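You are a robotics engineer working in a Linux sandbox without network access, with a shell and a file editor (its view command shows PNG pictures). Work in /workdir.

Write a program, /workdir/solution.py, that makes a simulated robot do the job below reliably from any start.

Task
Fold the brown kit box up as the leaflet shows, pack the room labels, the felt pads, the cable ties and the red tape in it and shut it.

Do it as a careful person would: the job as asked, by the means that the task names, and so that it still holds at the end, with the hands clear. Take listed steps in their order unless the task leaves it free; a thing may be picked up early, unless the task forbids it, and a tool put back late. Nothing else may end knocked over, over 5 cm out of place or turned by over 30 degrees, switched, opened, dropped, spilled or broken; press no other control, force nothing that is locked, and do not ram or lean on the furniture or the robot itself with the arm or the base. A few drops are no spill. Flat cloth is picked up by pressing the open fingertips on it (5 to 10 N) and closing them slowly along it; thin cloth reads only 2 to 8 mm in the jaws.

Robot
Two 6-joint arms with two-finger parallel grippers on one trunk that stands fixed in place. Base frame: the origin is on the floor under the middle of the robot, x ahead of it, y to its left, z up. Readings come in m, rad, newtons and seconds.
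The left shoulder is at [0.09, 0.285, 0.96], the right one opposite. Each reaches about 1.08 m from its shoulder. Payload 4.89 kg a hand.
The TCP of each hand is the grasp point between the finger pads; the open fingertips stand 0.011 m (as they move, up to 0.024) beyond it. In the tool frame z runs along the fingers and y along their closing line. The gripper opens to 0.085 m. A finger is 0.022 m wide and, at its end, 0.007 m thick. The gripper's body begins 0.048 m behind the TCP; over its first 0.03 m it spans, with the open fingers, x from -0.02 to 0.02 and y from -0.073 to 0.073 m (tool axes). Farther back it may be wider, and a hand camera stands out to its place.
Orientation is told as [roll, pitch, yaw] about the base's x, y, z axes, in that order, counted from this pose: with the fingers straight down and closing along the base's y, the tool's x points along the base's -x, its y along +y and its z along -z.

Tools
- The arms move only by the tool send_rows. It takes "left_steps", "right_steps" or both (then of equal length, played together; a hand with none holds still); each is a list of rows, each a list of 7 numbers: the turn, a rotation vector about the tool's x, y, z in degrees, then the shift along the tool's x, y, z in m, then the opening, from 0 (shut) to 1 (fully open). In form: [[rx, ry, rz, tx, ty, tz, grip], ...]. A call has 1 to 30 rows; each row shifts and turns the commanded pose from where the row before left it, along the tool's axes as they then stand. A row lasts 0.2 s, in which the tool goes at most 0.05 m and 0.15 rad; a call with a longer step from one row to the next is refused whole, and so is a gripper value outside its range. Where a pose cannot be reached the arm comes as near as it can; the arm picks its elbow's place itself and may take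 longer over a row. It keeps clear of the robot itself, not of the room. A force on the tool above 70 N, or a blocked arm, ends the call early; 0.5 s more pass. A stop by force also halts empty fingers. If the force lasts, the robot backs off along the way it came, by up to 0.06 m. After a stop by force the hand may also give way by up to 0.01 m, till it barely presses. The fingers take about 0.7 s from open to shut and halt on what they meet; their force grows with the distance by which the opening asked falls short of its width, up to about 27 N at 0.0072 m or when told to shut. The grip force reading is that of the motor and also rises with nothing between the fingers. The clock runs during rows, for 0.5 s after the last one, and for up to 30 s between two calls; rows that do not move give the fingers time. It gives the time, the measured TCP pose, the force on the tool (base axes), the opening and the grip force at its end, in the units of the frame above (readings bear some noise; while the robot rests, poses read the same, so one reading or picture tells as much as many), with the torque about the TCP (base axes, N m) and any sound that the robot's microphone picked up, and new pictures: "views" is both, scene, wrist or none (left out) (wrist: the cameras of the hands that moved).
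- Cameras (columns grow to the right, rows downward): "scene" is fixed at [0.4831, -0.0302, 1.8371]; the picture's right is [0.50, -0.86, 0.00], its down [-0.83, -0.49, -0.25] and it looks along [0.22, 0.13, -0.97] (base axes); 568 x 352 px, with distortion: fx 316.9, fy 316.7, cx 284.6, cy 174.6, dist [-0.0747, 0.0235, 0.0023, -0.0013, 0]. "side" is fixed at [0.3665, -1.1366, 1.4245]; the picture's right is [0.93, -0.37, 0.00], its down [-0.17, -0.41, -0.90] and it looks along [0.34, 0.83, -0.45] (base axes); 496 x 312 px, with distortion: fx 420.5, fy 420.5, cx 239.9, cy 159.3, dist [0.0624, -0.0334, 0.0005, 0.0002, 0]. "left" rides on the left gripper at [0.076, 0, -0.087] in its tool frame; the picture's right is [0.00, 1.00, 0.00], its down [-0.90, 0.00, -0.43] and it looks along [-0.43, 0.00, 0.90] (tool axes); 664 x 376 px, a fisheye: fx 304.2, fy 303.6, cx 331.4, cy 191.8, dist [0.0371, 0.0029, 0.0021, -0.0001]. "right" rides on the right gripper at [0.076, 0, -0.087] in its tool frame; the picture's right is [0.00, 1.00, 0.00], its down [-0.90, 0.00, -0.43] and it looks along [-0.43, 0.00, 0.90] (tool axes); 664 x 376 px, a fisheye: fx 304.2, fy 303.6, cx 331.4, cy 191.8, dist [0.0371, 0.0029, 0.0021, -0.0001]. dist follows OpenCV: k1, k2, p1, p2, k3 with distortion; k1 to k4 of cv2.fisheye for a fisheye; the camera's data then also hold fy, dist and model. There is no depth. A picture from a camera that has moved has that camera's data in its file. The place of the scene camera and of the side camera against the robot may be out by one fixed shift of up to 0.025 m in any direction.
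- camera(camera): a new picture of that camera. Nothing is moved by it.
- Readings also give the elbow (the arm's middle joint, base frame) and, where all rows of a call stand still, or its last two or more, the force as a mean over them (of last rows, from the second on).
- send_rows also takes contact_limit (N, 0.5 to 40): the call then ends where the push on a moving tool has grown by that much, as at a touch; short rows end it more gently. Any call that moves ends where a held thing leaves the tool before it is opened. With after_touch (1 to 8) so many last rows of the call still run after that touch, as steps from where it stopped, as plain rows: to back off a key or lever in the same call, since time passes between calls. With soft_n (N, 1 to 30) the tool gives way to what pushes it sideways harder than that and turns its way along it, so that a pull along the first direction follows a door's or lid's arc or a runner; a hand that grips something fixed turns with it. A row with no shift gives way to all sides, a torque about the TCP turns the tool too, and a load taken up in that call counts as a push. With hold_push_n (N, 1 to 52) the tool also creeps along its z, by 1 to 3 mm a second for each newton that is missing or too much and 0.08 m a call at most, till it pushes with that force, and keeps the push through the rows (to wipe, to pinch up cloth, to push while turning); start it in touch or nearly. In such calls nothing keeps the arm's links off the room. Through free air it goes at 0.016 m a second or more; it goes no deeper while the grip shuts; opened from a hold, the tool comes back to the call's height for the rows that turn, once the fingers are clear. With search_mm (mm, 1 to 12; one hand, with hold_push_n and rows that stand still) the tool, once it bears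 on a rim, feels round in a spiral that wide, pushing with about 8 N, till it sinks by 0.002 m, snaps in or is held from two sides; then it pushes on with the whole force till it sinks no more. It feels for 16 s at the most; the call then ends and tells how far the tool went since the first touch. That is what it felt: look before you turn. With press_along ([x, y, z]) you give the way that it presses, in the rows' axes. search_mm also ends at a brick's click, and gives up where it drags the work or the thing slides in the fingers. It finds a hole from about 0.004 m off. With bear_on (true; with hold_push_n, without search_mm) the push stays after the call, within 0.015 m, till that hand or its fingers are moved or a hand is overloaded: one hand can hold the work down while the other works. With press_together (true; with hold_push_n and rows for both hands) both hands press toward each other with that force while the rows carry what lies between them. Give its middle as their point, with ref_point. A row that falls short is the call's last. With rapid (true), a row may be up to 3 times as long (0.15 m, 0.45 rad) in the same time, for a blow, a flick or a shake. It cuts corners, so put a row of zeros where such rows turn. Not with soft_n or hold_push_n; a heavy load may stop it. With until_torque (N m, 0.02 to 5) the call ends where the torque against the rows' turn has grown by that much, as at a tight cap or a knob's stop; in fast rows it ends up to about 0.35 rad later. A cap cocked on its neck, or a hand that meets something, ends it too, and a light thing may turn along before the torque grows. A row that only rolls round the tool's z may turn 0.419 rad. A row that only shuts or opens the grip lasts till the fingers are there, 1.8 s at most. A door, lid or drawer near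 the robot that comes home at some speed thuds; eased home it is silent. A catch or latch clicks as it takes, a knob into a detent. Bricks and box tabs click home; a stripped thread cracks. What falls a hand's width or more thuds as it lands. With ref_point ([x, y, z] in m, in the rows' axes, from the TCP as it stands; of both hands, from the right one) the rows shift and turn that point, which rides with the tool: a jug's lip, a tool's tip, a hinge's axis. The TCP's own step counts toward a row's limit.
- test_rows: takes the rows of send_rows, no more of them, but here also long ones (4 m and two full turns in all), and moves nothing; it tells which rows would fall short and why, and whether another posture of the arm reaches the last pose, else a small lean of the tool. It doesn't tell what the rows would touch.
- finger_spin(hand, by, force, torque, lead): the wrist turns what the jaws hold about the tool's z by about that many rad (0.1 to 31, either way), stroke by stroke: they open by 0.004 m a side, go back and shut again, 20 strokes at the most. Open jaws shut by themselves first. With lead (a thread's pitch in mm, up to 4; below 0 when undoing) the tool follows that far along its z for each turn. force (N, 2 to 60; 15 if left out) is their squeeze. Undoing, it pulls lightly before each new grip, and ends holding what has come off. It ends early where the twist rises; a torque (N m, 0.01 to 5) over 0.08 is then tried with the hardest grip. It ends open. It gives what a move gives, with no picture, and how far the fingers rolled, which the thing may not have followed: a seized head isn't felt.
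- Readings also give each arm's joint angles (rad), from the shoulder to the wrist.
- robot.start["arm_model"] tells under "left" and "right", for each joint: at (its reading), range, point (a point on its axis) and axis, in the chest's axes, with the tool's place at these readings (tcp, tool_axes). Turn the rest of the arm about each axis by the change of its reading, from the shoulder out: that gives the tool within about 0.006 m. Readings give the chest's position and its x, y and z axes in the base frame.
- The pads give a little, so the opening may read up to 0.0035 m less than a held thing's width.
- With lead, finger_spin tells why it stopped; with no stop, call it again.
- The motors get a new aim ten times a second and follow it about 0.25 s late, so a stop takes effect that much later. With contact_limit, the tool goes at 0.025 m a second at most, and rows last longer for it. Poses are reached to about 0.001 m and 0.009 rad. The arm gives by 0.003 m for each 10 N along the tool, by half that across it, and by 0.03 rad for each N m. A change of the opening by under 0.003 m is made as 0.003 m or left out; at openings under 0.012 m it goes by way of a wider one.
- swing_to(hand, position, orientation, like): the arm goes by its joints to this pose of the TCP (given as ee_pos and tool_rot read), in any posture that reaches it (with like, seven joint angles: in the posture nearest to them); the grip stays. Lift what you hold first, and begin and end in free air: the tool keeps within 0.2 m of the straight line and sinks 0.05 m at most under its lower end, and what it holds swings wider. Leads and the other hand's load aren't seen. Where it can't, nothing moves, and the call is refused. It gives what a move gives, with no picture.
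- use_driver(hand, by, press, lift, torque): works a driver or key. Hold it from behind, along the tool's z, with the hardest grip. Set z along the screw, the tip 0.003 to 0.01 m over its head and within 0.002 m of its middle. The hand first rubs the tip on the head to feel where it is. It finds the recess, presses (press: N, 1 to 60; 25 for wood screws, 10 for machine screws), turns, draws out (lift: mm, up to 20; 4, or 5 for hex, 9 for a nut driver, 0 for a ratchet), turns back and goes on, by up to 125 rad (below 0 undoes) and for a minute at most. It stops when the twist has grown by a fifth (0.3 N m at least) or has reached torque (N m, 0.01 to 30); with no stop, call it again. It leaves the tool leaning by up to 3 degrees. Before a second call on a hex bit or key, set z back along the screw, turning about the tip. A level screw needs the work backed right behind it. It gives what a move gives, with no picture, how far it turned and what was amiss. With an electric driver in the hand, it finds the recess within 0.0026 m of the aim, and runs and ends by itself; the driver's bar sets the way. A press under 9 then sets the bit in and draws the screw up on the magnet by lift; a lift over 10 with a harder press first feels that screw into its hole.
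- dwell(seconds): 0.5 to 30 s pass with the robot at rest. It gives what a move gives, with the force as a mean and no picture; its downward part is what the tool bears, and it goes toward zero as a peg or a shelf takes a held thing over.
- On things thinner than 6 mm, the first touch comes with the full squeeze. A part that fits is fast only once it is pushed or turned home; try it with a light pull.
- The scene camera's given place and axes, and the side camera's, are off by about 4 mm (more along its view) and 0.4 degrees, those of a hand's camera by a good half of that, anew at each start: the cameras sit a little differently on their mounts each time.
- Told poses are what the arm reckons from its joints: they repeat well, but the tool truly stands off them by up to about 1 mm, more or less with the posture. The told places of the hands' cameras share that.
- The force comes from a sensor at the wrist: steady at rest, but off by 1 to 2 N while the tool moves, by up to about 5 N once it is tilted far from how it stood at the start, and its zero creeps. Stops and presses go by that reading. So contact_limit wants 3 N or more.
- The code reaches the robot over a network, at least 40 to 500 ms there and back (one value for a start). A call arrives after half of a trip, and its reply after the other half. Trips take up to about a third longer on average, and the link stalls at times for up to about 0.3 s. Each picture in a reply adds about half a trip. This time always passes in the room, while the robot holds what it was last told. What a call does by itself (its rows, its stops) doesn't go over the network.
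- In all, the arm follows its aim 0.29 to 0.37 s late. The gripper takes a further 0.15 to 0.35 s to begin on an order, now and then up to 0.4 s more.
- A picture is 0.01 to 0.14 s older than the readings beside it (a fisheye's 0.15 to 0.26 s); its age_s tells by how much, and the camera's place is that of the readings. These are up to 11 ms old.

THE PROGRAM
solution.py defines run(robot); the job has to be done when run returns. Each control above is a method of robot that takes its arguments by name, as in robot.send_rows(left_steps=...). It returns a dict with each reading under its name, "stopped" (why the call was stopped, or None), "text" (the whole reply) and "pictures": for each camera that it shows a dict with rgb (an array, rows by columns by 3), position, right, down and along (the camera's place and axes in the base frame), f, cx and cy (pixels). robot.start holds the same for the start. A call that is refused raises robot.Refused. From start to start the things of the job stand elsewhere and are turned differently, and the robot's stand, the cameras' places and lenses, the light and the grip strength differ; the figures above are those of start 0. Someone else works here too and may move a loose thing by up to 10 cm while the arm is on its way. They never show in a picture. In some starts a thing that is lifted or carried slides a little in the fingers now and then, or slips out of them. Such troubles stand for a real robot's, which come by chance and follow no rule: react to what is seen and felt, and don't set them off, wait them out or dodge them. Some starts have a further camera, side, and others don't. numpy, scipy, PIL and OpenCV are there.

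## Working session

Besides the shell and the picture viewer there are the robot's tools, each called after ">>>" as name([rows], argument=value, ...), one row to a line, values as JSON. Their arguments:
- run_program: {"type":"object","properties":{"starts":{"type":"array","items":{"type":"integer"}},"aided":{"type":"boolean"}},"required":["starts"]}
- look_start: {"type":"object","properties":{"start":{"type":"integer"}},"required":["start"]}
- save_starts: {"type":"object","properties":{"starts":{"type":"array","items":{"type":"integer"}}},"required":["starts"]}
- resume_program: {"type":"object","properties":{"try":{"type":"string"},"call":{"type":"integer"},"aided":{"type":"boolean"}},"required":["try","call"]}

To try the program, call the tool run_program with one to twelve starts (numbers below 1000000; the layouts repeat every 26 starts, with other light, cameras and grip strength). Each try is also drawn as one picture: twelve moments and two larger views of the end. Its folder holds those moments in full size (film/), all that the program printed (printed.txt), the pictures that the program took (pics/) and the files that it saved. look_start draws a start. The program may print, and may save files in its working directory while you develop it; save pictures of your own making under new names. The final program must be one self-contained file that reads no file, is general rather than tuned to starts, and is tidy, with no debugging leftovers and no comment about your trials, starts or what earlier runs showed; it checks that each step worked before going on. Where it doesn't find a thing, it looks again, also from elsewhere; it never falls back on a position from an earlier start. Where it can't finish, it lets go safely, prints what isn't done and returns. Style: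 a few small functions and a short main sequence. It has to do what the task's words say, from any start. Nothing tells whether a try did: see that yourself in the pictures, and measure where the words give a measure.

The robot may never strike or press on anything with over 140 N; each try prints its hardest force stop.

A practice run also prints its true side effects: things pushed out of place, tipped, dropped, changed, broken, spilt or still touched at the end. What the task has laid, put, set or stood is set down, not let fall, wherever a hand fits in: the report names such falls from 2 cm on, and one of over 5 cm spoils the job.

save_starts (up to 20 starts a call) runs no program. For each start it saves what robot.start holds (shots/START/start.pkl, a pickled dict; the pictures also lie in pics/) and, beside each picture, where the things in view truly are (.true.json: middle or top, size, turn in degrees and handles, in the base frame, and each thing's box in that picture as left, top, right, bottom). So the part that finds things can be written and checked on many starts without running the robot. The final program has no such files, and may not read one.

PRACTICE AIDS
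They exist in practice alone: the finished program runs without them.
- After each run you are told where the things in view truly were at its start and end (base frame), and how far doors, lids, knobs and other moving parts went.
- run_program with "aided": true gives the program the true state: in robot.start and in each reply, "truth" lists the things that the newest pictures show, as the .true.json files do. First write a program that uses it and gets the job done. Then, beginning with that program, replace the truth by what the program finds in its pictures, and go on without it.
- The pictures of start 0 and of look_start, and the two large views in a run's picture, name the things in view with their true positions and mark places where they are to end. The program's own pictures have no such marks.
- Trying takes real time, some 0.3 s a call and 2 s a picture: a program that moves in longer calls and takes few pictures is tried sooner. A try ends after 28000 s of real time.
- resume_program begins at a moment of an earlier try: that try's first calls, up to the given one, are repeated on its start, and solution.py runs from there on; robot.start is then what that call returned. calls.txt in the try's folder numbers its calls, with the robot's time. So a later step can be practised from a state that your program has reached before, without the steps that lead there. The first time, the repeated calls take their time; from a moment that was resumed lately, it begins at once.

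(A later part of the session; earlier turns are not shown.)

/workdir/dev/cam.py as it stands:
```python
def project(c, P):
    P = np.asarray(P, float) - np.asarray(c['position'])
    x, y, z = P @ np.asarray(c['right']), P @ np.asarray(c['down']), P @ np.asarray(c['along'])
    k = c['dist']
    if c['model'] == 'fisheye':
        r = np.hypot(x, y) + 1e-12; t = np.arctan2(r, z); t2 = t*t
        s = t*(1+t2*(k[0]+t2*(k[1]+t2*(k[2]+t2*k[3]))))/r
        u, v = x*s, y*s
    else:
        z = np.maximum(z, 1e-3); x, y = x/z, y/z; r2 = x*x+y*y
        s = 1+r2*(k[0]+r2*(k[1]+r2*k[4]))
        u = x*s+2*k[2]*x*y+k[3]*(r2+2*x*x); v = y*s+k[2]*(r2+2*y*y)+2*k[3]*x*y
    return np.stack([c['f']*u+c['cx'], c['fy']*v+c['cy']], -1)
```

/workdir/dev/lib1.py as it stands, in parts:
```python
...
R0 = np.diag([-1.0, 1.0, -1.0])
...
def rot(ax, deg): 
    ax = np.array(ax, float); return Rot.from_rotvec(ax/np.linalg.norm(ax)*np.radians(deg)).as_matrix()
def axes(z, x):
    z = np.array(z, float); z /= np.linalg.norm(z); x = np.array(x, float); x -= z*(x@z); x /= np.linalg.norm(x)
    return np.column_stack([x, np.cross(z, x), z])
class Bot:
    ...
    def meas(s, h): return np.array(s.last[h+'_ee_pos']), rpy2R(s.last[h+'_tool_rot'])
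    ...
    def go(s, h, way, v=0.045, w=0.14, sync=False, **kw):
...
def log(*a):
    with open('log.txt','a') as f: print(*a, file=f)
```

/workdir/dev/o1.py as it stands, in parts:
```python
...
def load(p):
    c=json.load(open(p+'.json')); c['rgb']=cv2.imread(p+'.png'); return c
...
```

View /workdir/view/a.png

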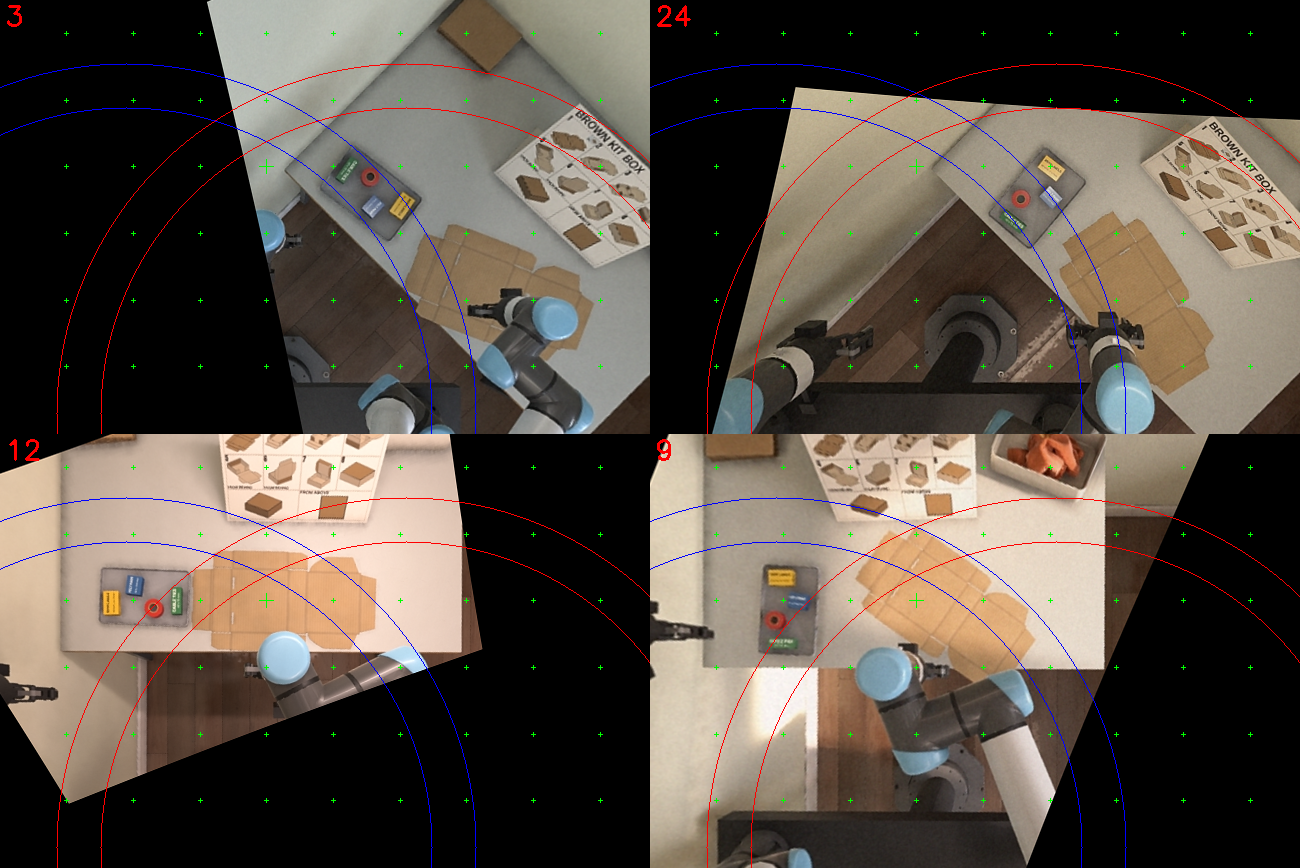

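```bash
cd /workdir/dev; cat > e3.py <<'EOF'
def run(robot):
    b = Bot(robot)
    P = np.array([0.55,-0.15,1.0])
    RL = axes(rot([1,0,0],-25.5) @ [0,-1,0], [0,0,1])
    RL = axes([0,-0.903,0.43], [0,0,1])
    b.go('left', [([0.55,0.3,1.05], axes([0,-1,-0.3],[-1,0,0]), 1)])
    c = np.array([0.55,0.16,1.05])
    RL = axes([-0.43,-0.903,0], [-1,0,0])
    b.go('left', [(c - RL @ [0.076,0,-0.087], RL, 1)])
    out = []
    for yaw in (0, 90):
        for g in (1, 0.4, 0):
            R = rot([0,0,1], yaw) @ R0
            b.go('right', [(P, R, g)] + [(None,None,None)]*4)
            r = robot.camera(camera='left')
            out.append((r['pictures']['left'], b.meas('right')))
    pickle.dump(out, open('out.pkl','wb'))
    b.go('left', [([0.55,0.2,1.0], R0, 0)])
    for yawr, yawl, g in ((0,0,0),(0,0,1),(90,-90,0),(90,-90,1)):
        b.go('right', [([0.7,-0.15,0.9], rot([0,0,1], yawr) @ R0, g)])
        b.go('left', [([0.7,0.25,0.9], rot([0,0,1], yawl) @ R0, g)])
        keep = dict(b.cmd)
        rows = b.rows('left', [([0.7,0.0,0.9],None,None)], v=0.05) + b.rows('left', [([0.7,-0.12,0.9],None,None)], v=0.005)
        b.cmd = keep
        r = robot.test_rows(left_steps=rows); log(yawr, yawl, g, r['text'][:600])
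EOF
cat lib1.py e3.py > ../solution.py
```

```text
(no output)
```

>>> run_program(starts=[1])

```text
start 1: the program ran to its end; ended at 46 s after 27 calls; force stops 0; side effects: none; picture: runs/012_start1/film.png
truly, at the start (base frame, m): brown kit box middle [0.831, 0.005, 0.741], turned 179.0 degrees; room labels middle [0.89, 0.394, 0.753], turned -89.0 degrees; brown kit box inside top [0.831, 0.004, 0.743], turned 179.0 degrees; felt pads middle [0.821, 0.341, 0.754], turned -97.0 degrees; cable ties middle [0.694, 0.386, 0.753], turned -90.0 degrees; red tape middle [0.762, 0.408, 0.753], turned -92.0 degrees; brown kit box right back ear middle [0.706, -0.106, 0.741], turned to 0.0 degrees (shut 90.0, open 0.0); brown kit box right side middle [0.707, 0.007, 0.741], turned to 0.0 degrees (shut 90.0, open 0.0); brown kit box right lid wing middle [0.715, -0.22, 0.741], turned to 0.0 degrees (shut 90.0, open 0.0); brown kit box right front ear middle [0.708, 0.119, 0.741], turned to -0.0 degrees (shut 90.0, open 0.0); brown kit box back wall middle [0.83, -0.109, 0.741], turned to -0.0 degrees (shut 90.0, open 0.0); brown kit box lid middle [0.828, -0.218, 0.741], turned to 0.0 degrees (shut 90.0, open 0.0); brown kit box front wall middle [0.832, 0.12, 0.741], turned to -0.0 degrees (shut 90.0, open 0.0); brown kit box lid flap middle [0.827, -0.322, 0.741], turned to 0.0 degrees (shut 90.0, open 0.0); brown kit box wall top middle [0.832, 0.151, 0.741], turned to -0.0 degrees (shut 90.0, open 0.0)
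truly, at the end (base frame, m): brown kit box middle [0.831, 0.005, 0.741], turned 179.0 degrees; room labels middle [0.89, 0.394, 0.753], turned -89.0 degrees; brown kit box inside top [0.831, 0.004, 0.743], turned 179.0 degrees; felt pads middle [0.821, 0.341, 0.754], turned -97.0 degrees; cable ties middle [0.694, 0.386, 0.753], turned -90.0 degrees; red tape middle [0.762, 0.408, 0.753], turned -92.0 degrees; brown kit box right back ear middle [0.706, -0.106, 0.741], turned to 0.0 degrees (shut 90.0, open 0.0); brown kit box right lid wing middle [0.715, -0.22, 0.741], turned to 0.0 degrees (shut 90.0, open 0.0); brown kit box right front ear middle [0.708, 0.119, 0.741], turned to -0.0 degrees (shut 90.0, open 0.0); brown kit box back wall middle [0.83, -0.109, 0.741], turned to -0.0 degrees (shut 90.0, open 0.0); brown kit box lid middle [0.828, -0.218, 0.741], turned to 0.0 degrees (shut 90.0, open 0.0); brown kit box inner wall middle [0.833, 0.181, 0.741], turned to -0.0 degrees (shut 90.0, open 0.0); goods tray middle [0.794, 0.372, 0.746], turned -92.0 degrees; brown kit box right side middle [0.707, 0.007, 0.741], turned to 0.0 degrees (shut 90.0, open 0.0); brown kit box wall top middle [0.832, 0.151, 0.741], turned to -0.0 degrees (shut 90.0, open 0.0); brown kit box front wall middle [0.832, 0.12, 0.741], turned to -0.0 degrees (shut 90.0, open 0.0)
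truly, parts that move: brown kit box right back ear turns from 90 (shut) to 0 (open) degrees: 0 at the start, 0 to 0 on the way, 0 at the end; brown kit box right side turns from 90 (shut) to 0 (open) degrees: 0 at the start, 0 to 0 on the way, 0 at the end; brown kit box right lid wing turns from 90 (shut) to 0 (open) degrees: 0 at the start, 0 to 0 on the way, 0 at the end; brown kit box right front ear turns from 90 (shut) to 0 (open) degrees: -0 at the start, -0 to -0 on the way, -0 at the end; brown kit box back wall turns from 90 (shut) to 0 (open) degrees: -0 at the start, -0 to -0 on the way, -0 at the end; brown kit box lid turns from 90 (shut) to 0 (open) degrees: 0 at the start, 0 to 0 on the way, 0 at the end; brown kit box front wall turns from 90 (shut) to 0 (open) degrees: -0 at the start, -0 to -0 on the way, -0 at the end; brown kit box lid flap turns from 90 (shut) to 0 (open) degrees: 0 at the start, 0 to 0 on the way, 0 at the end
```

```bash
cd /workdir/runs; d=$(ls -d * | tail -1); cat $d/log.txt; cd /workdir/dev; python3 - $d <<'EOF'
import sys,pickle,numpy as np,cv2
exec(open('cam.py').read())
out=pickle.load(open(f'../runs/{sys.argv[1]}/out.pkl','rb'))
s=0.0006; ims=[]
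for i,(c,(p,R)) in enumerate(out):
    Z,U=np.meshgrid(np.arange(-0.2,0.04,s),np.arange(-0.125,0.125,s),indexing='ij')
    P=p+Z[...,None]*R[:,2]+U[...,None]*R[:,0 if i<3 else 1]
    uv=project(c,P).astype(np.float32); im=cv2.remap(c['rgb'][:,:,::-1].copy(),uv[...,0],uv[...,1],cv2.INTER_CUBIC)
    im=(255*(im/255.)**0.6).astype(np.uint8)
    for u in np.arange(-0.12,0.121,0.02):
        for z in np.arange(-0.2,0.04,0.02): cv2.drawMarker(im,(int(round((u+0.125)/s)),int(round((z+0.2)/s))),(0,0,255) if abs(u)<1e-6 or abs(z)<1e-6 else (0,255,0),0,3)
    ims.append(im)
cv2.imwrite('../view/a.png',np.hstack([ims[2],ims[3],ims[4],ims[5]]))
EOF
```

```text
0 0 0 left hand would fall short: row 20, 21, 22, 23, 24, 25, 26, 27, 28, 29 (row 20: the arm would meet the other arm; short by 0.005 m and 0.0 rad; no clear posture reaches the last pose from here; it does with the tool turned by [-0.262, 0.0, 0.0] rad about the base axes)
0 0 1 left hand would fall short: row 20, 21, 22, 23, 24, 25, 26, 27, 28, 29 (row 20: the arm would meet the other arm; short by 0.005 m and 0.0 rad; no clear posture reaches the last pose from here; it does with the tool turned by [-0.262, 0.0, 0.0] rad about the base axes)
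90 -90 0 left hand would fall short: row 20, 21, 22, 23, 24, 25, 26, 27, 28, 29 (row 20: the arm would meet the other arm; short by 0.005 m and 0.0 rad; no clear posture reaches the last pose from here; it does with the tool turned by [-0.262, 0.0, 0.0] rad about the base axes)
90 -90 1 left hand would fall short: row 20, 21, 22, 23, 24, 25, 26, 27, 28, 29 (row 20: the arm would meet the other arm; short by 0.005 m and 0.0 rad; no clear posture reaches the last pose from here; it does with the tool turned by [-0.262, 0.0, 0.0] rad about the base axes)
```

View /workdir/view/a.png

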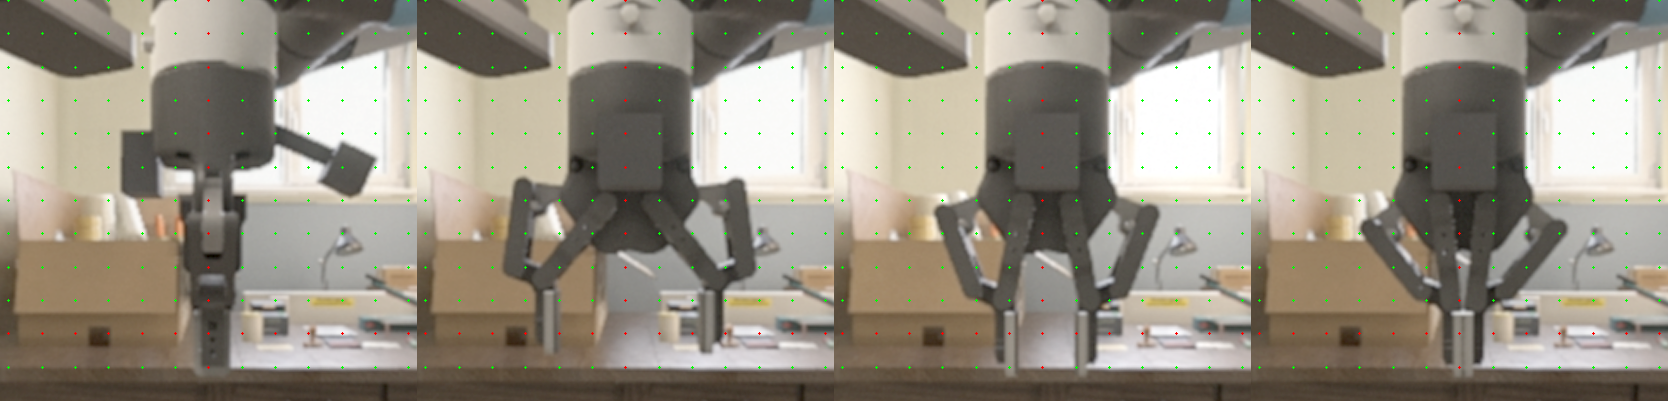

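```bash
cd /workdir; ls; ls dev view runs | head -100; cat dev/lib1.py; cat dev/cam.py; cat dev/mont.py
```

```text
dev
pics
runs
shots
solution.py
start0
view
dev:
cam.py
e1.py
e2.py
e3.py
lib0.py
lib1.py
mont.py
o1.py
o2.py

runs:
003_start0
004_start0
005_start1
006_start1
006_start12
006_start21
007_start1
008_start1
009_start1
010_start1
011_start1
012_start1

view:
a.png
m0.png
m1.png
m2.png
import numpy as np, cv2, json, pickle
from scipy.spatial.transform import Rotation as Rot
np.set_printoptions(precision=4, suppress=True, linewidth=200)
R0 = np.diag([-1.0, 1.0, -1.0])
def rpy2R(rpy): return Rot.from_euler('xyz', rpy).as_matrix() @ R0
def R2rpy(R): return Rot.from_matrix(R @ R0.T).as_euler('xyz')
def rot(ax, deg): 
    ax = np.array(ax, float); return Rot.from_rotvec(ax/np.linalg.norm(ax)*np.radians(deg)).as_matrix()
def axes(z, x):
    z = np.array(z, float); z /= np.linalg.norm(z); x = np.array(x, float); x -= z*(x@z); x /= np.linalg.norm(x)
    return np.column_stack([x, np.cross(z, x), z])
class Bot:
    def __init__(s, robot):
        s.r = robot; s.last = robot.start; s.T = {}
        s.grip = {h: min(1.0, robot.start[h+'_gripper_width']/0.085) for h in ('left','right')}
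        s.cmd = {h: s.meas(h) for h in ('left','right')}
        s.note(robot.start)
    def note(s, r):
        for t in r.get('truth') or []: s.T[t['name'].replace('brown kit box ','')] = t
    def meas(s, h): return np.array(s.last[h+'_ee_pos']), rpy2R(s.last[h+'_tool_rot'])
    def rows(s, h, way, v=0.045, w=0.14):
        p, R = s.cmd[h]; out = []
        for (q, Q, g) in way:
            q = p if q is None else np.array(q, float); Q = R if Q is None else Q
            g = s.grip[h] if g is None else g
            rv = Rot.from_matrix(R.T @ Q).as_rotvec()
            n = max(1, int(np.ceil(max(np.linalg.norm(q-p)/v, np.linalg.norm(rv)/w))))
            d = (q-p)/n
            for i in range(n):
                out.append([*np.degrees(rv/n), *(R.T @ d), g])
                R = R @ Rot.from_rotvec(rv/n).as_matrix()
            p = q; s.grip[h] = g
        s.cmd[h] = (p, R)
        return [[float(x) for x in r] for r in out]
    def go(s, h, way, v=0.045, w=0.14, sync=False, **kw):
        rows = s.rows(h, way, v, w)
        views = kw.pop('views', 'none')
        for i in range(0, len(rows), 30):
            s.last = s.r.send_rows(**{h+'_steps': rows[i:i+30]}, views=views if i+30 >= len(rows) else 'none', **kw)
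            s.note(s.last)
            if s.last['stopped']: sync = True; break
        if sync: s.cmd[h] = s.meas(h)
        return s.last
    def feel(s, h, d, f, step=0.001, most=0.02):
        d = np.array(d, float); still = [(None,None,None)]*3
        f0 = np.array(s.go(h, still)[h+'_force'])
        for k in range(int(most/step)):
            r = s.go(h, [(s.cmd[h][0]+d*step,None,None)]+still)
            F = (f0-r[h+'_force']) @ d
            if F > f: return F
        return None
    def look(s, *cams):
        for c in cams: s.note(s.r.camera(camera=c))
    def ang(s): return {k: t['now'] for k, t in s.T.items() if 'now' in t and abs(t['now']) > 0.5}
    def box(s):
        t = s.T['brown kit box']; return np.array(t['centre'][:2]+[0.74]), rot([0,0,1], t['yaw'])
    def say(s, tag, h):
        r = s.last; t = s.T['brown kit box']
        log(tag, 't%.0f' % r['clock'], 'err', np.round((np.array(r[h+'_ee_pos'])-s.cmd[h][0])*1000,1), 'F', r[h+'_force'], 'w', r[h+'_gripper_width'], 'STOP' if r['stopped'] else '', t['centre'], t['yaw'], t['tilt'], s.ang(), extra(r))
def extra(r):
    return [l for l in r['text'].split('\n') if not l.startswith(('clock','left_','right_','chest','left joints','right joints','stopped in row'))and l.strip()][:3] or ''
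def log(*a):
    with open('log.txt','a') as f: print(*a, file=f)
def project(c, P):
    P = np.asarray(P, float) - np.asarray(c['position'])
    x, y, z = P @ np.asarray(c['right']), P @ np.asarray(c['down']), P @ np.asarray(c['along'])
    k = c['dist']
    if c['model'] == 'fisheye':
        r = np.hypot(x, y) + 1e-12; t = np.arctan2(r, z); t2 = t*t
        s = t*(1+t2*(k[0]+t2*(k[1]+t2*(k[2]+t2*k[3]))))/r
        u, v = x*s, y*s
    else:
        z = np.maximum(z, 1e-3); x, y = x/z, y/z; r2 = x*x+y*y
        s = 1+r2*(k[0]+r2*(k[1]+r2*k[4]))
        u = x*s+2*k[2]*x*y+k[3]*(r2+2*x*x); v = y*s+k[2]*(r2+2*y*y)+2*k[3]*x*y
    return np.stack([c['f']*u+c['cx'], c['fy']*v+c['cy']], -1)
import sys,cv2,numpy as np
# usage: mont.py out cols scale [flip] files...
out,cols,sc=sys.argv[1],int(sys.argv[2]),float(sys.argv[3]); fs=sys.argv[4:]
flip=fs[0]=='flip'
if flip: fs=fs[1:]
a=[]
for f in fs:
    im=cv2.imread(f)
    if flip: im=im[::-1,::-1].copy()
    im=cv2.resize(im,None,fx=sc,fy=sc,interpolation=cv2.INTER_AREA if sc<1 else cv2.INTER_CUBIC)
    cv2.putText(im,f.split('/')[-1][:-4],(4,14),0,0.5,(0,255,255),1)
    a.append(im)
H=max(i.shape[0] for i in a);W=max(i.shape[1] for i in a)
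a=[np.pad(i,((0,H-i.shape[0]),(0,W-i.shape[1]),(0,0))) for i in a]
while len(a)%cols: a.append(a[0]*0)
cv2.imwrite(out,np.vstack([np.hstack(a[i:i+cols]) for i in range(0,len(a),cols)]))
```

```bash
cd /workdir; cat dev/e3.py; cat shots/0/pics/000_scene.true.json | head -c 6000
```

```text
def run(robot):
    b = Bot(robot)
    P = np.array([0.55,-0.15,1.0])
    RL = axes(rot([1,0,0],-25.5) @ [0,-1,0], [0,0,1])
    RL = axes([0,-0.903,0.43], [0,0,1])
    b.go('left', [([0.55,0.3,1.05], axes([0,-1,-0.3],[-1,0,0]), 1)])
    c = np.array([0.55,0.16,1.05])
    RL = axes([-0.43,-0.903,0], [-1,0,0])
    b.go('left', [(c - RL @ [0.076,0,-0.087], RL, 1)])
    out = []
    for yaw in (0, 90):
        for g in (1, 0.4, 0):
            R = rot([0,0,1], yaw) @ R0
            b.go('right', [(P, R, g)] + [(None,None,None)]*4)
            r = robot.camera(camera='left')
            out.append((r['pictures']['left'], b.meas('right')))
    pickle.dump(out, open('out.pkl','wb'))
    b.go('left', [([0.55,0.2,1.0], R0, 0)])
    for yawr, yawl, g in ((0,0,0),(0,0,1),(90,-90,0),(90,-90,1)):
        b.go('right', [([0.7,-0.15,0.9], rot([0,0,1], yawr) @ R0, g)])
        b.go('left', [([0.7,0.25,0.9], rot([0,0,1], yawl) @ R0, g)])
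        keep = dict(b.cmd)
        rows = b.rows('left', [([0.7,0.0,0.9],None,None)], v=0.05) + b.rows('left', [([0.7,-0.12,0.9],None,None)], v=0.005)
        b.cmd = keep
        r = robot.test_rows(left_steps=rows); log(yawr, yawl, g, r['text'][:600])
{"time_s": 0.0, "things": [{"name": "brown kit box", "centre": [0.773, -0.065, 0.741], "size": [0.193, 0.173, 0.003], "yaw": 152.0, "tilt": 0, "foot_top_z": [0.74, 0.743], "box": [293, 157, 365, 226]}, {"name": "room labels", "centre": [0.895, 0.31, 0.753], "size": [0.07, 0.045, 0.018], "yaw": -87.0, "tilt": 0, "foot_top_z": [0.744, 0.762], "box": [246, 105, 268, 123]}, {"name": "brown kit box inside", "top": [0.772, -0.066, 0.743], "size": [0.166, 0.136], "yaw": 152.0}, {"name": "felt pads", "centre": [0.828, 0.255, 0.754], "size": [0.055, 0.045, 0.02], "yaw": -95.0, "tilt": 0, "foot_top_z": [0.744, 0.764], "box": [250, 126, 270, 145]}, {"name": "cable ties", "centre": [0.7, 0.295, 0.753], "size": [0.08, 0.03, 0.018], "yaw": -88.0, "tilt": 0, "foot_top_z": [0.744, 0.762], "box": [220, 149, 244, 167]}, {"name": "red tape", "centre": [0.767, 0.32, 0.753], "size": [0.054, 0.054, 0.019], "yaw": -90.0, "tilt": 0, "foot_top_z": [0.744, 0.763], "box": [229, 132, 244, 148]}, {"name": "brown kit box right back ear", "centre": [0.61, -0.105, 0.741], "handles": [[0.603, -0.127, 0.741]], "moves": "turns", "axis": [-0.88, 0.48, 0.0], "pivot": [0.623, -0.078, 0.741], "now": 0.0, "shut_open": [90.0, 0.0], "box": [307, 226, 328, 247]}, {"name": "brown kit box right lid wing", "centre": [0.565, -0.21, 0.741], "handles": [[0.543, -0.213, 0.741]], "moves": "turns", "axis": [0.48, 0.88, 0.0], "pivot": [0.585, -0.217, 0.741], "now": 0.0, "shut_open": [90.0, 0.0], "box": [326, 241, 355, 283]}, {"name": "goods tray", "centre": [0.8, 0.285, 0.746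], "size": [0.17, 0.27, 0.012], "yaw": -90.0, "tilt": 0, "foot_top_z": [0.74, 0.752], "box": [211, 100, 286, 179]}]}
```

View /workdir/start0/pics/000_scene.png

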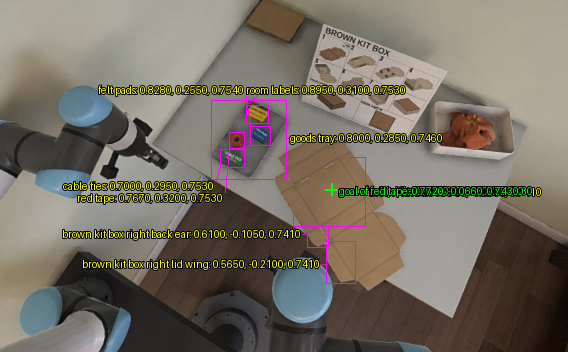

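```bash
cd /workdir; ls runs/003_start0 runs/003_start0/pics runs/004_start0/pics; cat dev/e2.py; python3 -c "
import pickle
s=pickle.load(open('shots/0/start.pkl','rb'))
print(s.keys()); print(s['arm_model'])
"
```

```text
runs/003_start0:
calls.txt
film
film.png
pics
printed.txt
solution.py

runs/003_start0/pics:
000_left.json
000_left.png
000_right.json
000_right.png
000_scene.json
000_scene.png
000_side.json
000_side.png
002_right.json
002_right.png
002_scene.json
002_scene.png
003_right.json
003_right.png
003_scene.json
003_scene.png
004_right.json
004_right.png
004_scene.json
004_scene.png
005_right.json
005_right.png
005_scene.json
005_scene.png
006_right.json
006_right.png
006_scene.json
006_scene.png
007_right.json
007_right.png
007_scene.json
007_scene.png

runs/004_start0/pics:
000_left.json
000_left.png
000_right.json
000_right.png
000_scene.json
000_scene.png
000_side.json
000_side.png
002_right.json
002_right.png
003_right.json
003_right.png
005_right.json
005_right.png
006_right.json
006_right.png
007_right.json
007_right.png
009_right.json
009_right.png
def run(robot):
    b = Bot(robot); o, B = b.box()
    W = lambda x,y,z: o + B @ np.array([x,y,z])/1000
    RL = axes([0.3,-0.3,-1], [-1,1,0])
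    b.go('left', [(W(-20,-50,120), RL, 0.0), (W(-20,-50,40), None, None)])
    r = b.go('left', [(W(-20,-50,15), None, None)], v=0.003, contact_limit=4)
    b.go('left', [(b.cmd['left'][0]-[0,0,0.016], None, None)], v=0.002, views='scene'); b.say('press', 'left')
    RR = axes(B @ [-0.05,0,-1], B @ [0,1,0])
    sg = np.sign(RR[:,1] @ B[:,0])
    Y = 50
    tip = lambda x,y,z: W(x,y,z) - RR @ [0, sg*0.0426, 0.011]
    pt = lambda a, r, n=0: tip(96.5+r*np.cos(np.radians(a))+n*np.sin(np.radians(a)), Y, 1.5+r*np.sin(np.radians(a))-n*np.cos(np.radians(a)))
    b.go('right', [(tip(160,Y,100), RR, 1), (tip(160,Y,12), None, None)])
    for pre, dz, da in ((3,2,2),(5,2,2),(7,2,2),(5,2,5),(5,4,3),(5,3,3)):
        o, B = b.box()
        top = 24 if dz != 3 else 60
        way = [(tip(158,Y,3),None,None),(tip(158,Y,-dz),None,None),(None,None,None)]+[(tip(x,Y,-dz),None,None) for x in np.linspace(156,151-pre,5)]+[(None,None,None)]*2
        b.go('right', way); b.say(f'pre{pre} dz{dz} da{da}', 'right')
        b.go('right', [(pt(a,54.5-pre)-[0,0,0.0015+dz/1000],None,None) for a in range(da,top+1,da)]+[(None,None,None)]*2, views='wrist'); b.say('   up', 'right')
        if top < 30: b.go('right', [(b.cmd['right'][0]+B@[0.02,0,0], None, None), (tip(165,Y,12), None, None)], views='wrist'); b.say('   off', 'right')
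    o, B = b.box()
    def fold(a0, a, hold=0):
        b.go('right', [(pt(a0,45,1.5),None,None)]+[(pt(x,45,1.5),None,None) for x in range(a0,a+1,5)]+[(None,None,None)]*3, v=0.01, views='wrist'); b.say(f'a{a}', 'right')
        if hold:
            b.last = robot.dwell(seconds=hold); b.look('right'); b.say('held', 'right')
        b.go('right', [(pt(x,45,1.5),None,None) for x in range(a,a-51,-10)]+[(None,None,None)]*2, v=0.01, views='wrist'); b.say('free', 'right')
    b.go('right', [(tip(160,Y,35),None,None),(tip(160,Y,15),None,None)], v=0.01, views='wrist'); b.say('free', 'right')
    fold(25,90); fold(45,90); fold(45,90,30); fold(45,110); fold(60,125); fold(75,140); fold(90,155)
    b.last = robot.dwell(seconds=30); b.look('scene'); b.say('later', 'right')
dict_keys(['stopped', 'text', 'clock', 'left_ee_pos', 'left_tool_rot', 'left_force', 'left_moment', 'left_gripper_width', 'left_finger_force', 'left_joint angles', 'left_elbow', 'right_ee_pos', 'right_tool_rot', 'right_force', 'right_moment', 'right_gripper_width', 'right_finger_force', 'right_joint angles', 'right_elbow', 'chest position', 'chest axes', 'pictures', 'arm_model'])
{'left': {'at': [-0.2166, -0.07522, 0.0, 1.81619, 1.74044, 1.57045, -0.21677], 'range': [[-2.96706, 2.96706], [-1.65806, 1.95477], [0.0, 0.0], [0.03491, 2.86234], [-1.15192, 4.76475], [-2.96706, 2.96706], [-3.05433, 3.05433]], 'point': [[0.06, 0.42, 0.0], [0.0897, 0.2852, 0.0], [0.0897, 0.2852, 0.0], [0.0303, 0.4063, 0.4238], [0.4076, 0.4893, 0.3574], [0.4349, 0.3653, 0.3574], [0.5326, 0.3868, 0.2574]], 'axis': [[0.0, 0.0, -1.0], [-0.2149, 0.9766, 0.0], [0.0, 0.0, 0.0], [-0.2149, 0.9766, 0.0], [0.2149, -0.9766, 0.0], [0.9766, 0.2149, -0.0005], [0.0004, 0.0005, 1.0]], 'slides': [False, False, False, False, False, False, False], 'tcp': [0.5325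, 0.3867, 0.1153], 'tool_axes': [[-1.0, 0.0001, 0.0004], [0.0001, 1.0, -0.0005], [-0.0004, -0.0005, -1.0]]}, 'right': {'at': [0.43389, 0.04328, 0.0, 1.5303, 1.57411, 1.5708, 0.43389], 'range': [[-2.96706, 2.96706], [-1.65806, 1.95477], [0.0, 0.0], [0.03491, 2.86234], [-1.15192, 4.76475], [-2.96706, 2.96706], [-3.05433, 3.05433]], 'point': [[0.06, -0.42, 0.0], [0.002, -0.2948, 0.0], [0.002, -0.2948, 0.0], [0.0738, -0.4059, 0.4246], [0.4294, -0.2411, 0.4235], [0.376, -0.1259, 0.4235], [0.4668, -0.0838, 0.3235]], 'axis': [[0.0, 0.0, 1.0], [-0.4204, 0.9073, 0.0], [0.0, 0.0, 0.0], [-0.4204, 0.9073, 0.0], [0.4204, -0.9073, 0.0], [-0.9073, -0.4204, -0.0004], [0.0003, 0.0001, -1.0]], 'slides': [False, False, False, False, False, False, False], 'tcp': [0.4669, -0.0838, 0.1815], 'tool_axes': [[-1.0, 0.0, -0.0003], [0.0, 1.0, 0.0001], [0.0003, 0.0001, -1.0]]}}
```

```bash
cd /workdir; python3 dev/mont.py view/m0.png 3 0.5 runs/003_start0/pics/00[2-7]_right.png
```

```text
(no output)
```

View /workdir/view/m0.png

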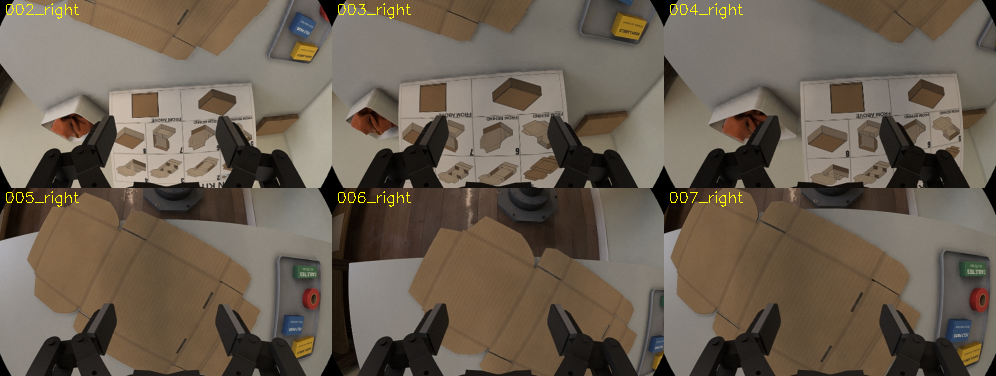

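```bash
cd /workdir; ls runs/004_start0/pics; python3 dev/mont.py view/m0.png 2 1.0 flip runs/004_start0/pics/00[2356]_right.png
```

```text
000_left.json
000_left.png
000_right.json
000_right.png
000_scene.json
000_scene.png
000_side.json
000_side.png
002_right.json
002_right.png
003_right.json
003_right.png
005_right.json
005_right.png
006_right.json
006_right.png
007_right.json
007_right.png
009_right.json
009_right.png
```

View /workdir/view/m0.png

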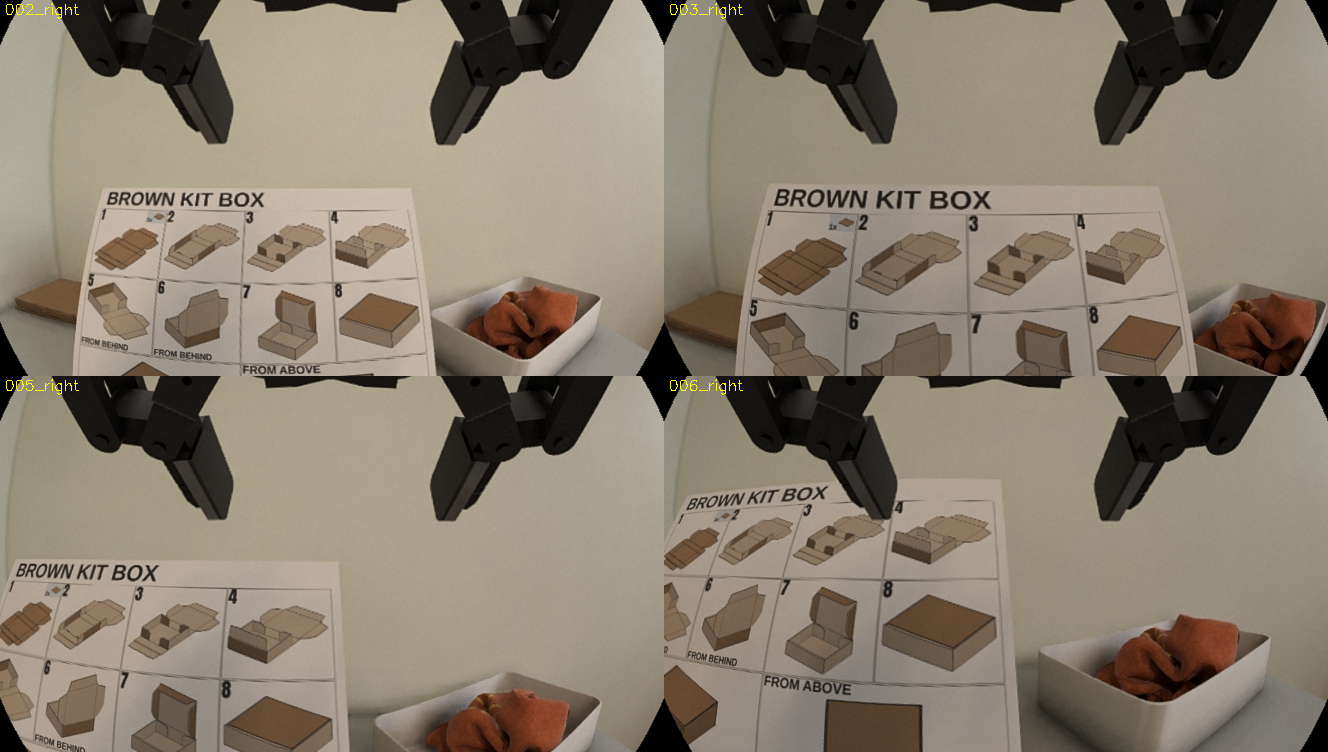

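```bash
cd /workdir; cat > dev/ls.py <<'E'
import json,glob
for s in range(26):
    T={}
    for f in glob.glob(f'shots/{s}/pics/*.true.json'):
        for t in json.load(open(f))['things']: T[t['name']]=t
    b=T.get('brown kit box'); tr=T.get('goods tray')
    print(s,b and (b['centre'][:2],b['yaw']), tr and (tr['centre'][:2],tr['yaw']), len(glob.glob(f'shots/{s}/pics/*side.png')))
E
python3 dev/ls.py; cat runs/011_start1/log.txt | cut -c1-260 | tail -30
```

```text
0 ([0.773, -0.065], 152.0) ([0.8, 0.285], -90.0) 1
1 ([0.831, 0.005], 179.0) None 1
2 ([0.763, -0.087], 165.0) ([0.772, 0.322], -84.0) 1
3 ([0.459, -0.62], 159.0) None 1
4 ([0.788, -0.102], -156.0) None 1
5 ([0.816, 0.022], -174.0) ([0.776, 0.317], -89.0) 1
6 ([0.823, -0.036], 156.0) ([0.739, 0.393], 8.0) 1
7 ([0.796, -0.054], -175.0) ([0.783, 0.329], -91.0) 1
8 ([0.805, -0.023], 165.0) None 1
9 ([0.829, -0.036], 145.0) ([0.773, 0.377], -93.0) 1
10 ([0.83, -0.028], 156.0) ([0.788, 0.315], -83.0) 1
11 ([0.822, -0.13], 170.0) None 1
12 ([0.803, 0.038], 179.0) None 1
13 ([0.791, 0.053], 160.0) ([0.839, 0.366], -87.0) 1
14 ([0.792, -0.118], 177.0) ([0.8, 0.285], -90.0) 1
15 ([0.767, -0.038], -162.0) ([0.791, 0.305], -85.0) 1
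16 ([0.788, -0.033], 164.0) ([0.779, 0.412], -13.0) 1
17 ([0.784, -0.031], -159.0) ([0.761, 0.367], -84.0) 1
18 ([0.81, -0.044], -161.0) ([0.761, 0.31], -83.0) 1
19 ([0.746, -0.049], -176.0) ([0.79, 0.326], -91.0) 1
20 ([0.779, 0.016], 161.0) ([0.8, 0.385], -90.0) 1
21 ([0.765, 0.047], 180.0) None 1
22 ([0.796, -0.082], 164.0) ([0.8, 0.285], -90.0) 1
23 ([0.811, -0.09], 172.0) ([0.8, 0.285], -90.0) 1
24 ([0.464, -0.622], 123.0) None 1
25 ([0.808, -0.068], 154.0) ([0.738, 0.339], -169.0) 1
   up t28 err [ 0.2 -0.2  0.5] F [-0.2, -0.2, 0.0] w 0.0851  [0.835, 0.005, 0.741] -180.0 0 {} 
   off t29 err [ 0.4 -0.2  0.2] F [-0.2, -0.1, -0.1] w 0.0851  [0.835, 0.005, 0.741] -180.0 0 {} 
pre7 dz2 da2 t32 err [-4.2 -0.6  1.2] F [-13.8, -3.5, 5.1] w 0.0856  [0.837, 0.006, 0.741] -179.0 0 {} 
   up t35 err [-3.6 -1.4 -1.4] F [-13.8, -4.4, 0.1] w 0.0856  [0.838, 0.006, 0.741] -179.0 0 {'right side': 17.5} 
   off t37 err [0.7 0.3 0.3] F [0.3, 0.2, 0.4] w 0.0851  [0.838, 0.006, 0.741] -179.0 0 {'right side': 2.1} 
pre5 dz2 da5 t40 err [-4.   0.2  1.2] F [-14.3, -3.0, 5.6] w 0.0856  [0.838, 0.006, 0.741] -179.0 0 {'right side': 2.0} 
   up t42 err [-3.6 -1.1 -1.4] F [-13.0, -3.3, -0.7] w 0.0856  [0.839, 0.006, 0.741] -178.0 0 {'right side': 17.0} 
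   off t43 err [0.8 0.  0.6] F [0.1, -0.4, 0.3] w 0.0851  [0.839, 0.006, 0.741] -178.0 0 {'right side': 2.8} 
pre5 dz4 da3 t46 err [-4.4  0.3  3.3] F [-17.3, -2.0, 9.1] w 0.0856  [0.839, 0.006, 0.741] -178.0 0 {'right side': 2.8} 
   up t49 err [-4.1 -1.6 -1.9] F [-15.0, -5.6, 0.3] w 0.0856  [0.841, 0.006, 0.741] -177.0 0 {'right side': 18.9} 
   off t50 err [1.  0.3 0.4] F [0.1, -0.2, 0.1] w 0.0851  [0.84, 0.006, 0.741] -177.0 0 {'right side': 3.7} 
pre5 dz3 da3 t53 err [-4.7  0.2  2.3] F [-16.3, -2.4, 7.0] w 0.0856  [0.84, 0.006, 0.741] -177.0 0 {'right side': 3.6} 
   up t58 err [-0.6  0.1  1.2] F [-6.3, -1.1, 3.1] w 0.0856  [0.842, 0.006, 0.741] -177.0 0 {'right side': 61.3} 
free t60 err [ 0.9  0.1 -0.2] F [0.1, -0.2, 0.4] w 0.0851  [0.841, 0.006, 0.741] -177.0 0 {'right side': 28.9} 
a90 t66 err [-0.5 -0.7 -0.7] F [-4.1, -0.9, -1.5] w 0.0851  [0.841, 0.006, 0.741] -177.0 0 {'right side': 90.3} 
free t68 err [ 0.7 -0.1  0.2] F [-0.2, -0.2, -0.2] w 0.0851  [0.841, 0.006, 0.741] -177.0 0 {'right side': 52.6} 
a90 t72 err [-0.1 -0.6 -0.5] F [-3.6, 0.1, -0.4] w 0.0851  [0.841, 0.006, 0.741] -176.0 0 {'right side': 90.8} 
free t74 err [ 0.5 -0.3  0.3] F [0.4, -0.6, 0.1] w 0.0851  [0.841, 0.006, 0.741] -176.0 0 {'right side': 52.5} 
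a90 t78 err [-0.1 -0.4 -0.4] F [-3.1, -0.8, 0.6] w 0.0851  [0.841, 0.006, 0.741] -176.0 0 {'right side': 90.9} 
held t109 err [-0.  -0.8 -0.4] F [-3.1, -1.8, 0.6] w 0.0851  [0.841, 0.006, 0.741] -176.0 0 {'right side': 91.3} 
free t111 err [ 0.3 -0.1  0.4] F [0.4, 0.3, 0.0] w 0.0851  [0.841, 0.006, 0.741] -176.0 0 {'right side': 52.9} 
a110 t116 err [-0.7 -0.1 -0.2] F [-3.9, 0.3, 0.3] w 0.0851  [0.841, 0.005, 0.741] -176.0 0 {'right side': 109.8} 
free t118 err [-0.2  0.1  0.5] F [-0.4, 0.2, 0.3] w 0.0851  [0.84, 0.005, 0.741] -176.0 0 {'right side': 66.8} 
a125 t123 err [-0.3  0.2  0.4] F [-3.3, -0.2, 1.0] w 0.0851  [0.84, 0.005, 0.741] -176.0 0 {'right side': 124.4} 
free t126 err [0.  0.4 0.1] F [-0.4, -0.5, 0.4] w 0.0851  [0.84, 0.005, 0.741] -176.0 0 {'right side': 78.9} 
a140 t130 err [-1.5  0.7  1.7] F [-3.7, 0.6, 3.4] w 0.0851  [0.84, 0.005, 0.741] -176.0 0 {'right back ear': -3.5, 'right side': 136.4, 'right front ear': -3.5} 
free t132 err [-0.1  0.7 -0.5] F [-0.5, -0.3, -0.4] w 0.0851  [0.84, 0.005, 0.741] -176.0 0 {'right back ear': -1.0, 'right side': 91.9, 'right front ear': -1.0} 
a155 t137 err [-2.2  0.7  3.9] F [-9.4, -2.6, 8.5] w 0.0856  [0.84, 0.005, 0.741] -176.0 0 {'right back ear': -27.9, 'right side': 147.2, 'right front ear': -28.0} 
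free t140 err [ 0.2  0.6 -0.4] F [-0.7, -0.5, 0.3] w 0.0851  [0.84, 0.005, 0.741] -176.0 0 {'right back ear': -10.5, 'right side': 106.4, 'right front ear': -10.6} 
later t170 err [ 0.2  0.5 -0.3] F [-1.6, -0.6, -0.2] w 0.0851  [0.84, 0.005, 0.741] -176.0 0 {'right back ear': -10.5, 'right side': 106.5, 'right front ear': -10.5} 
```

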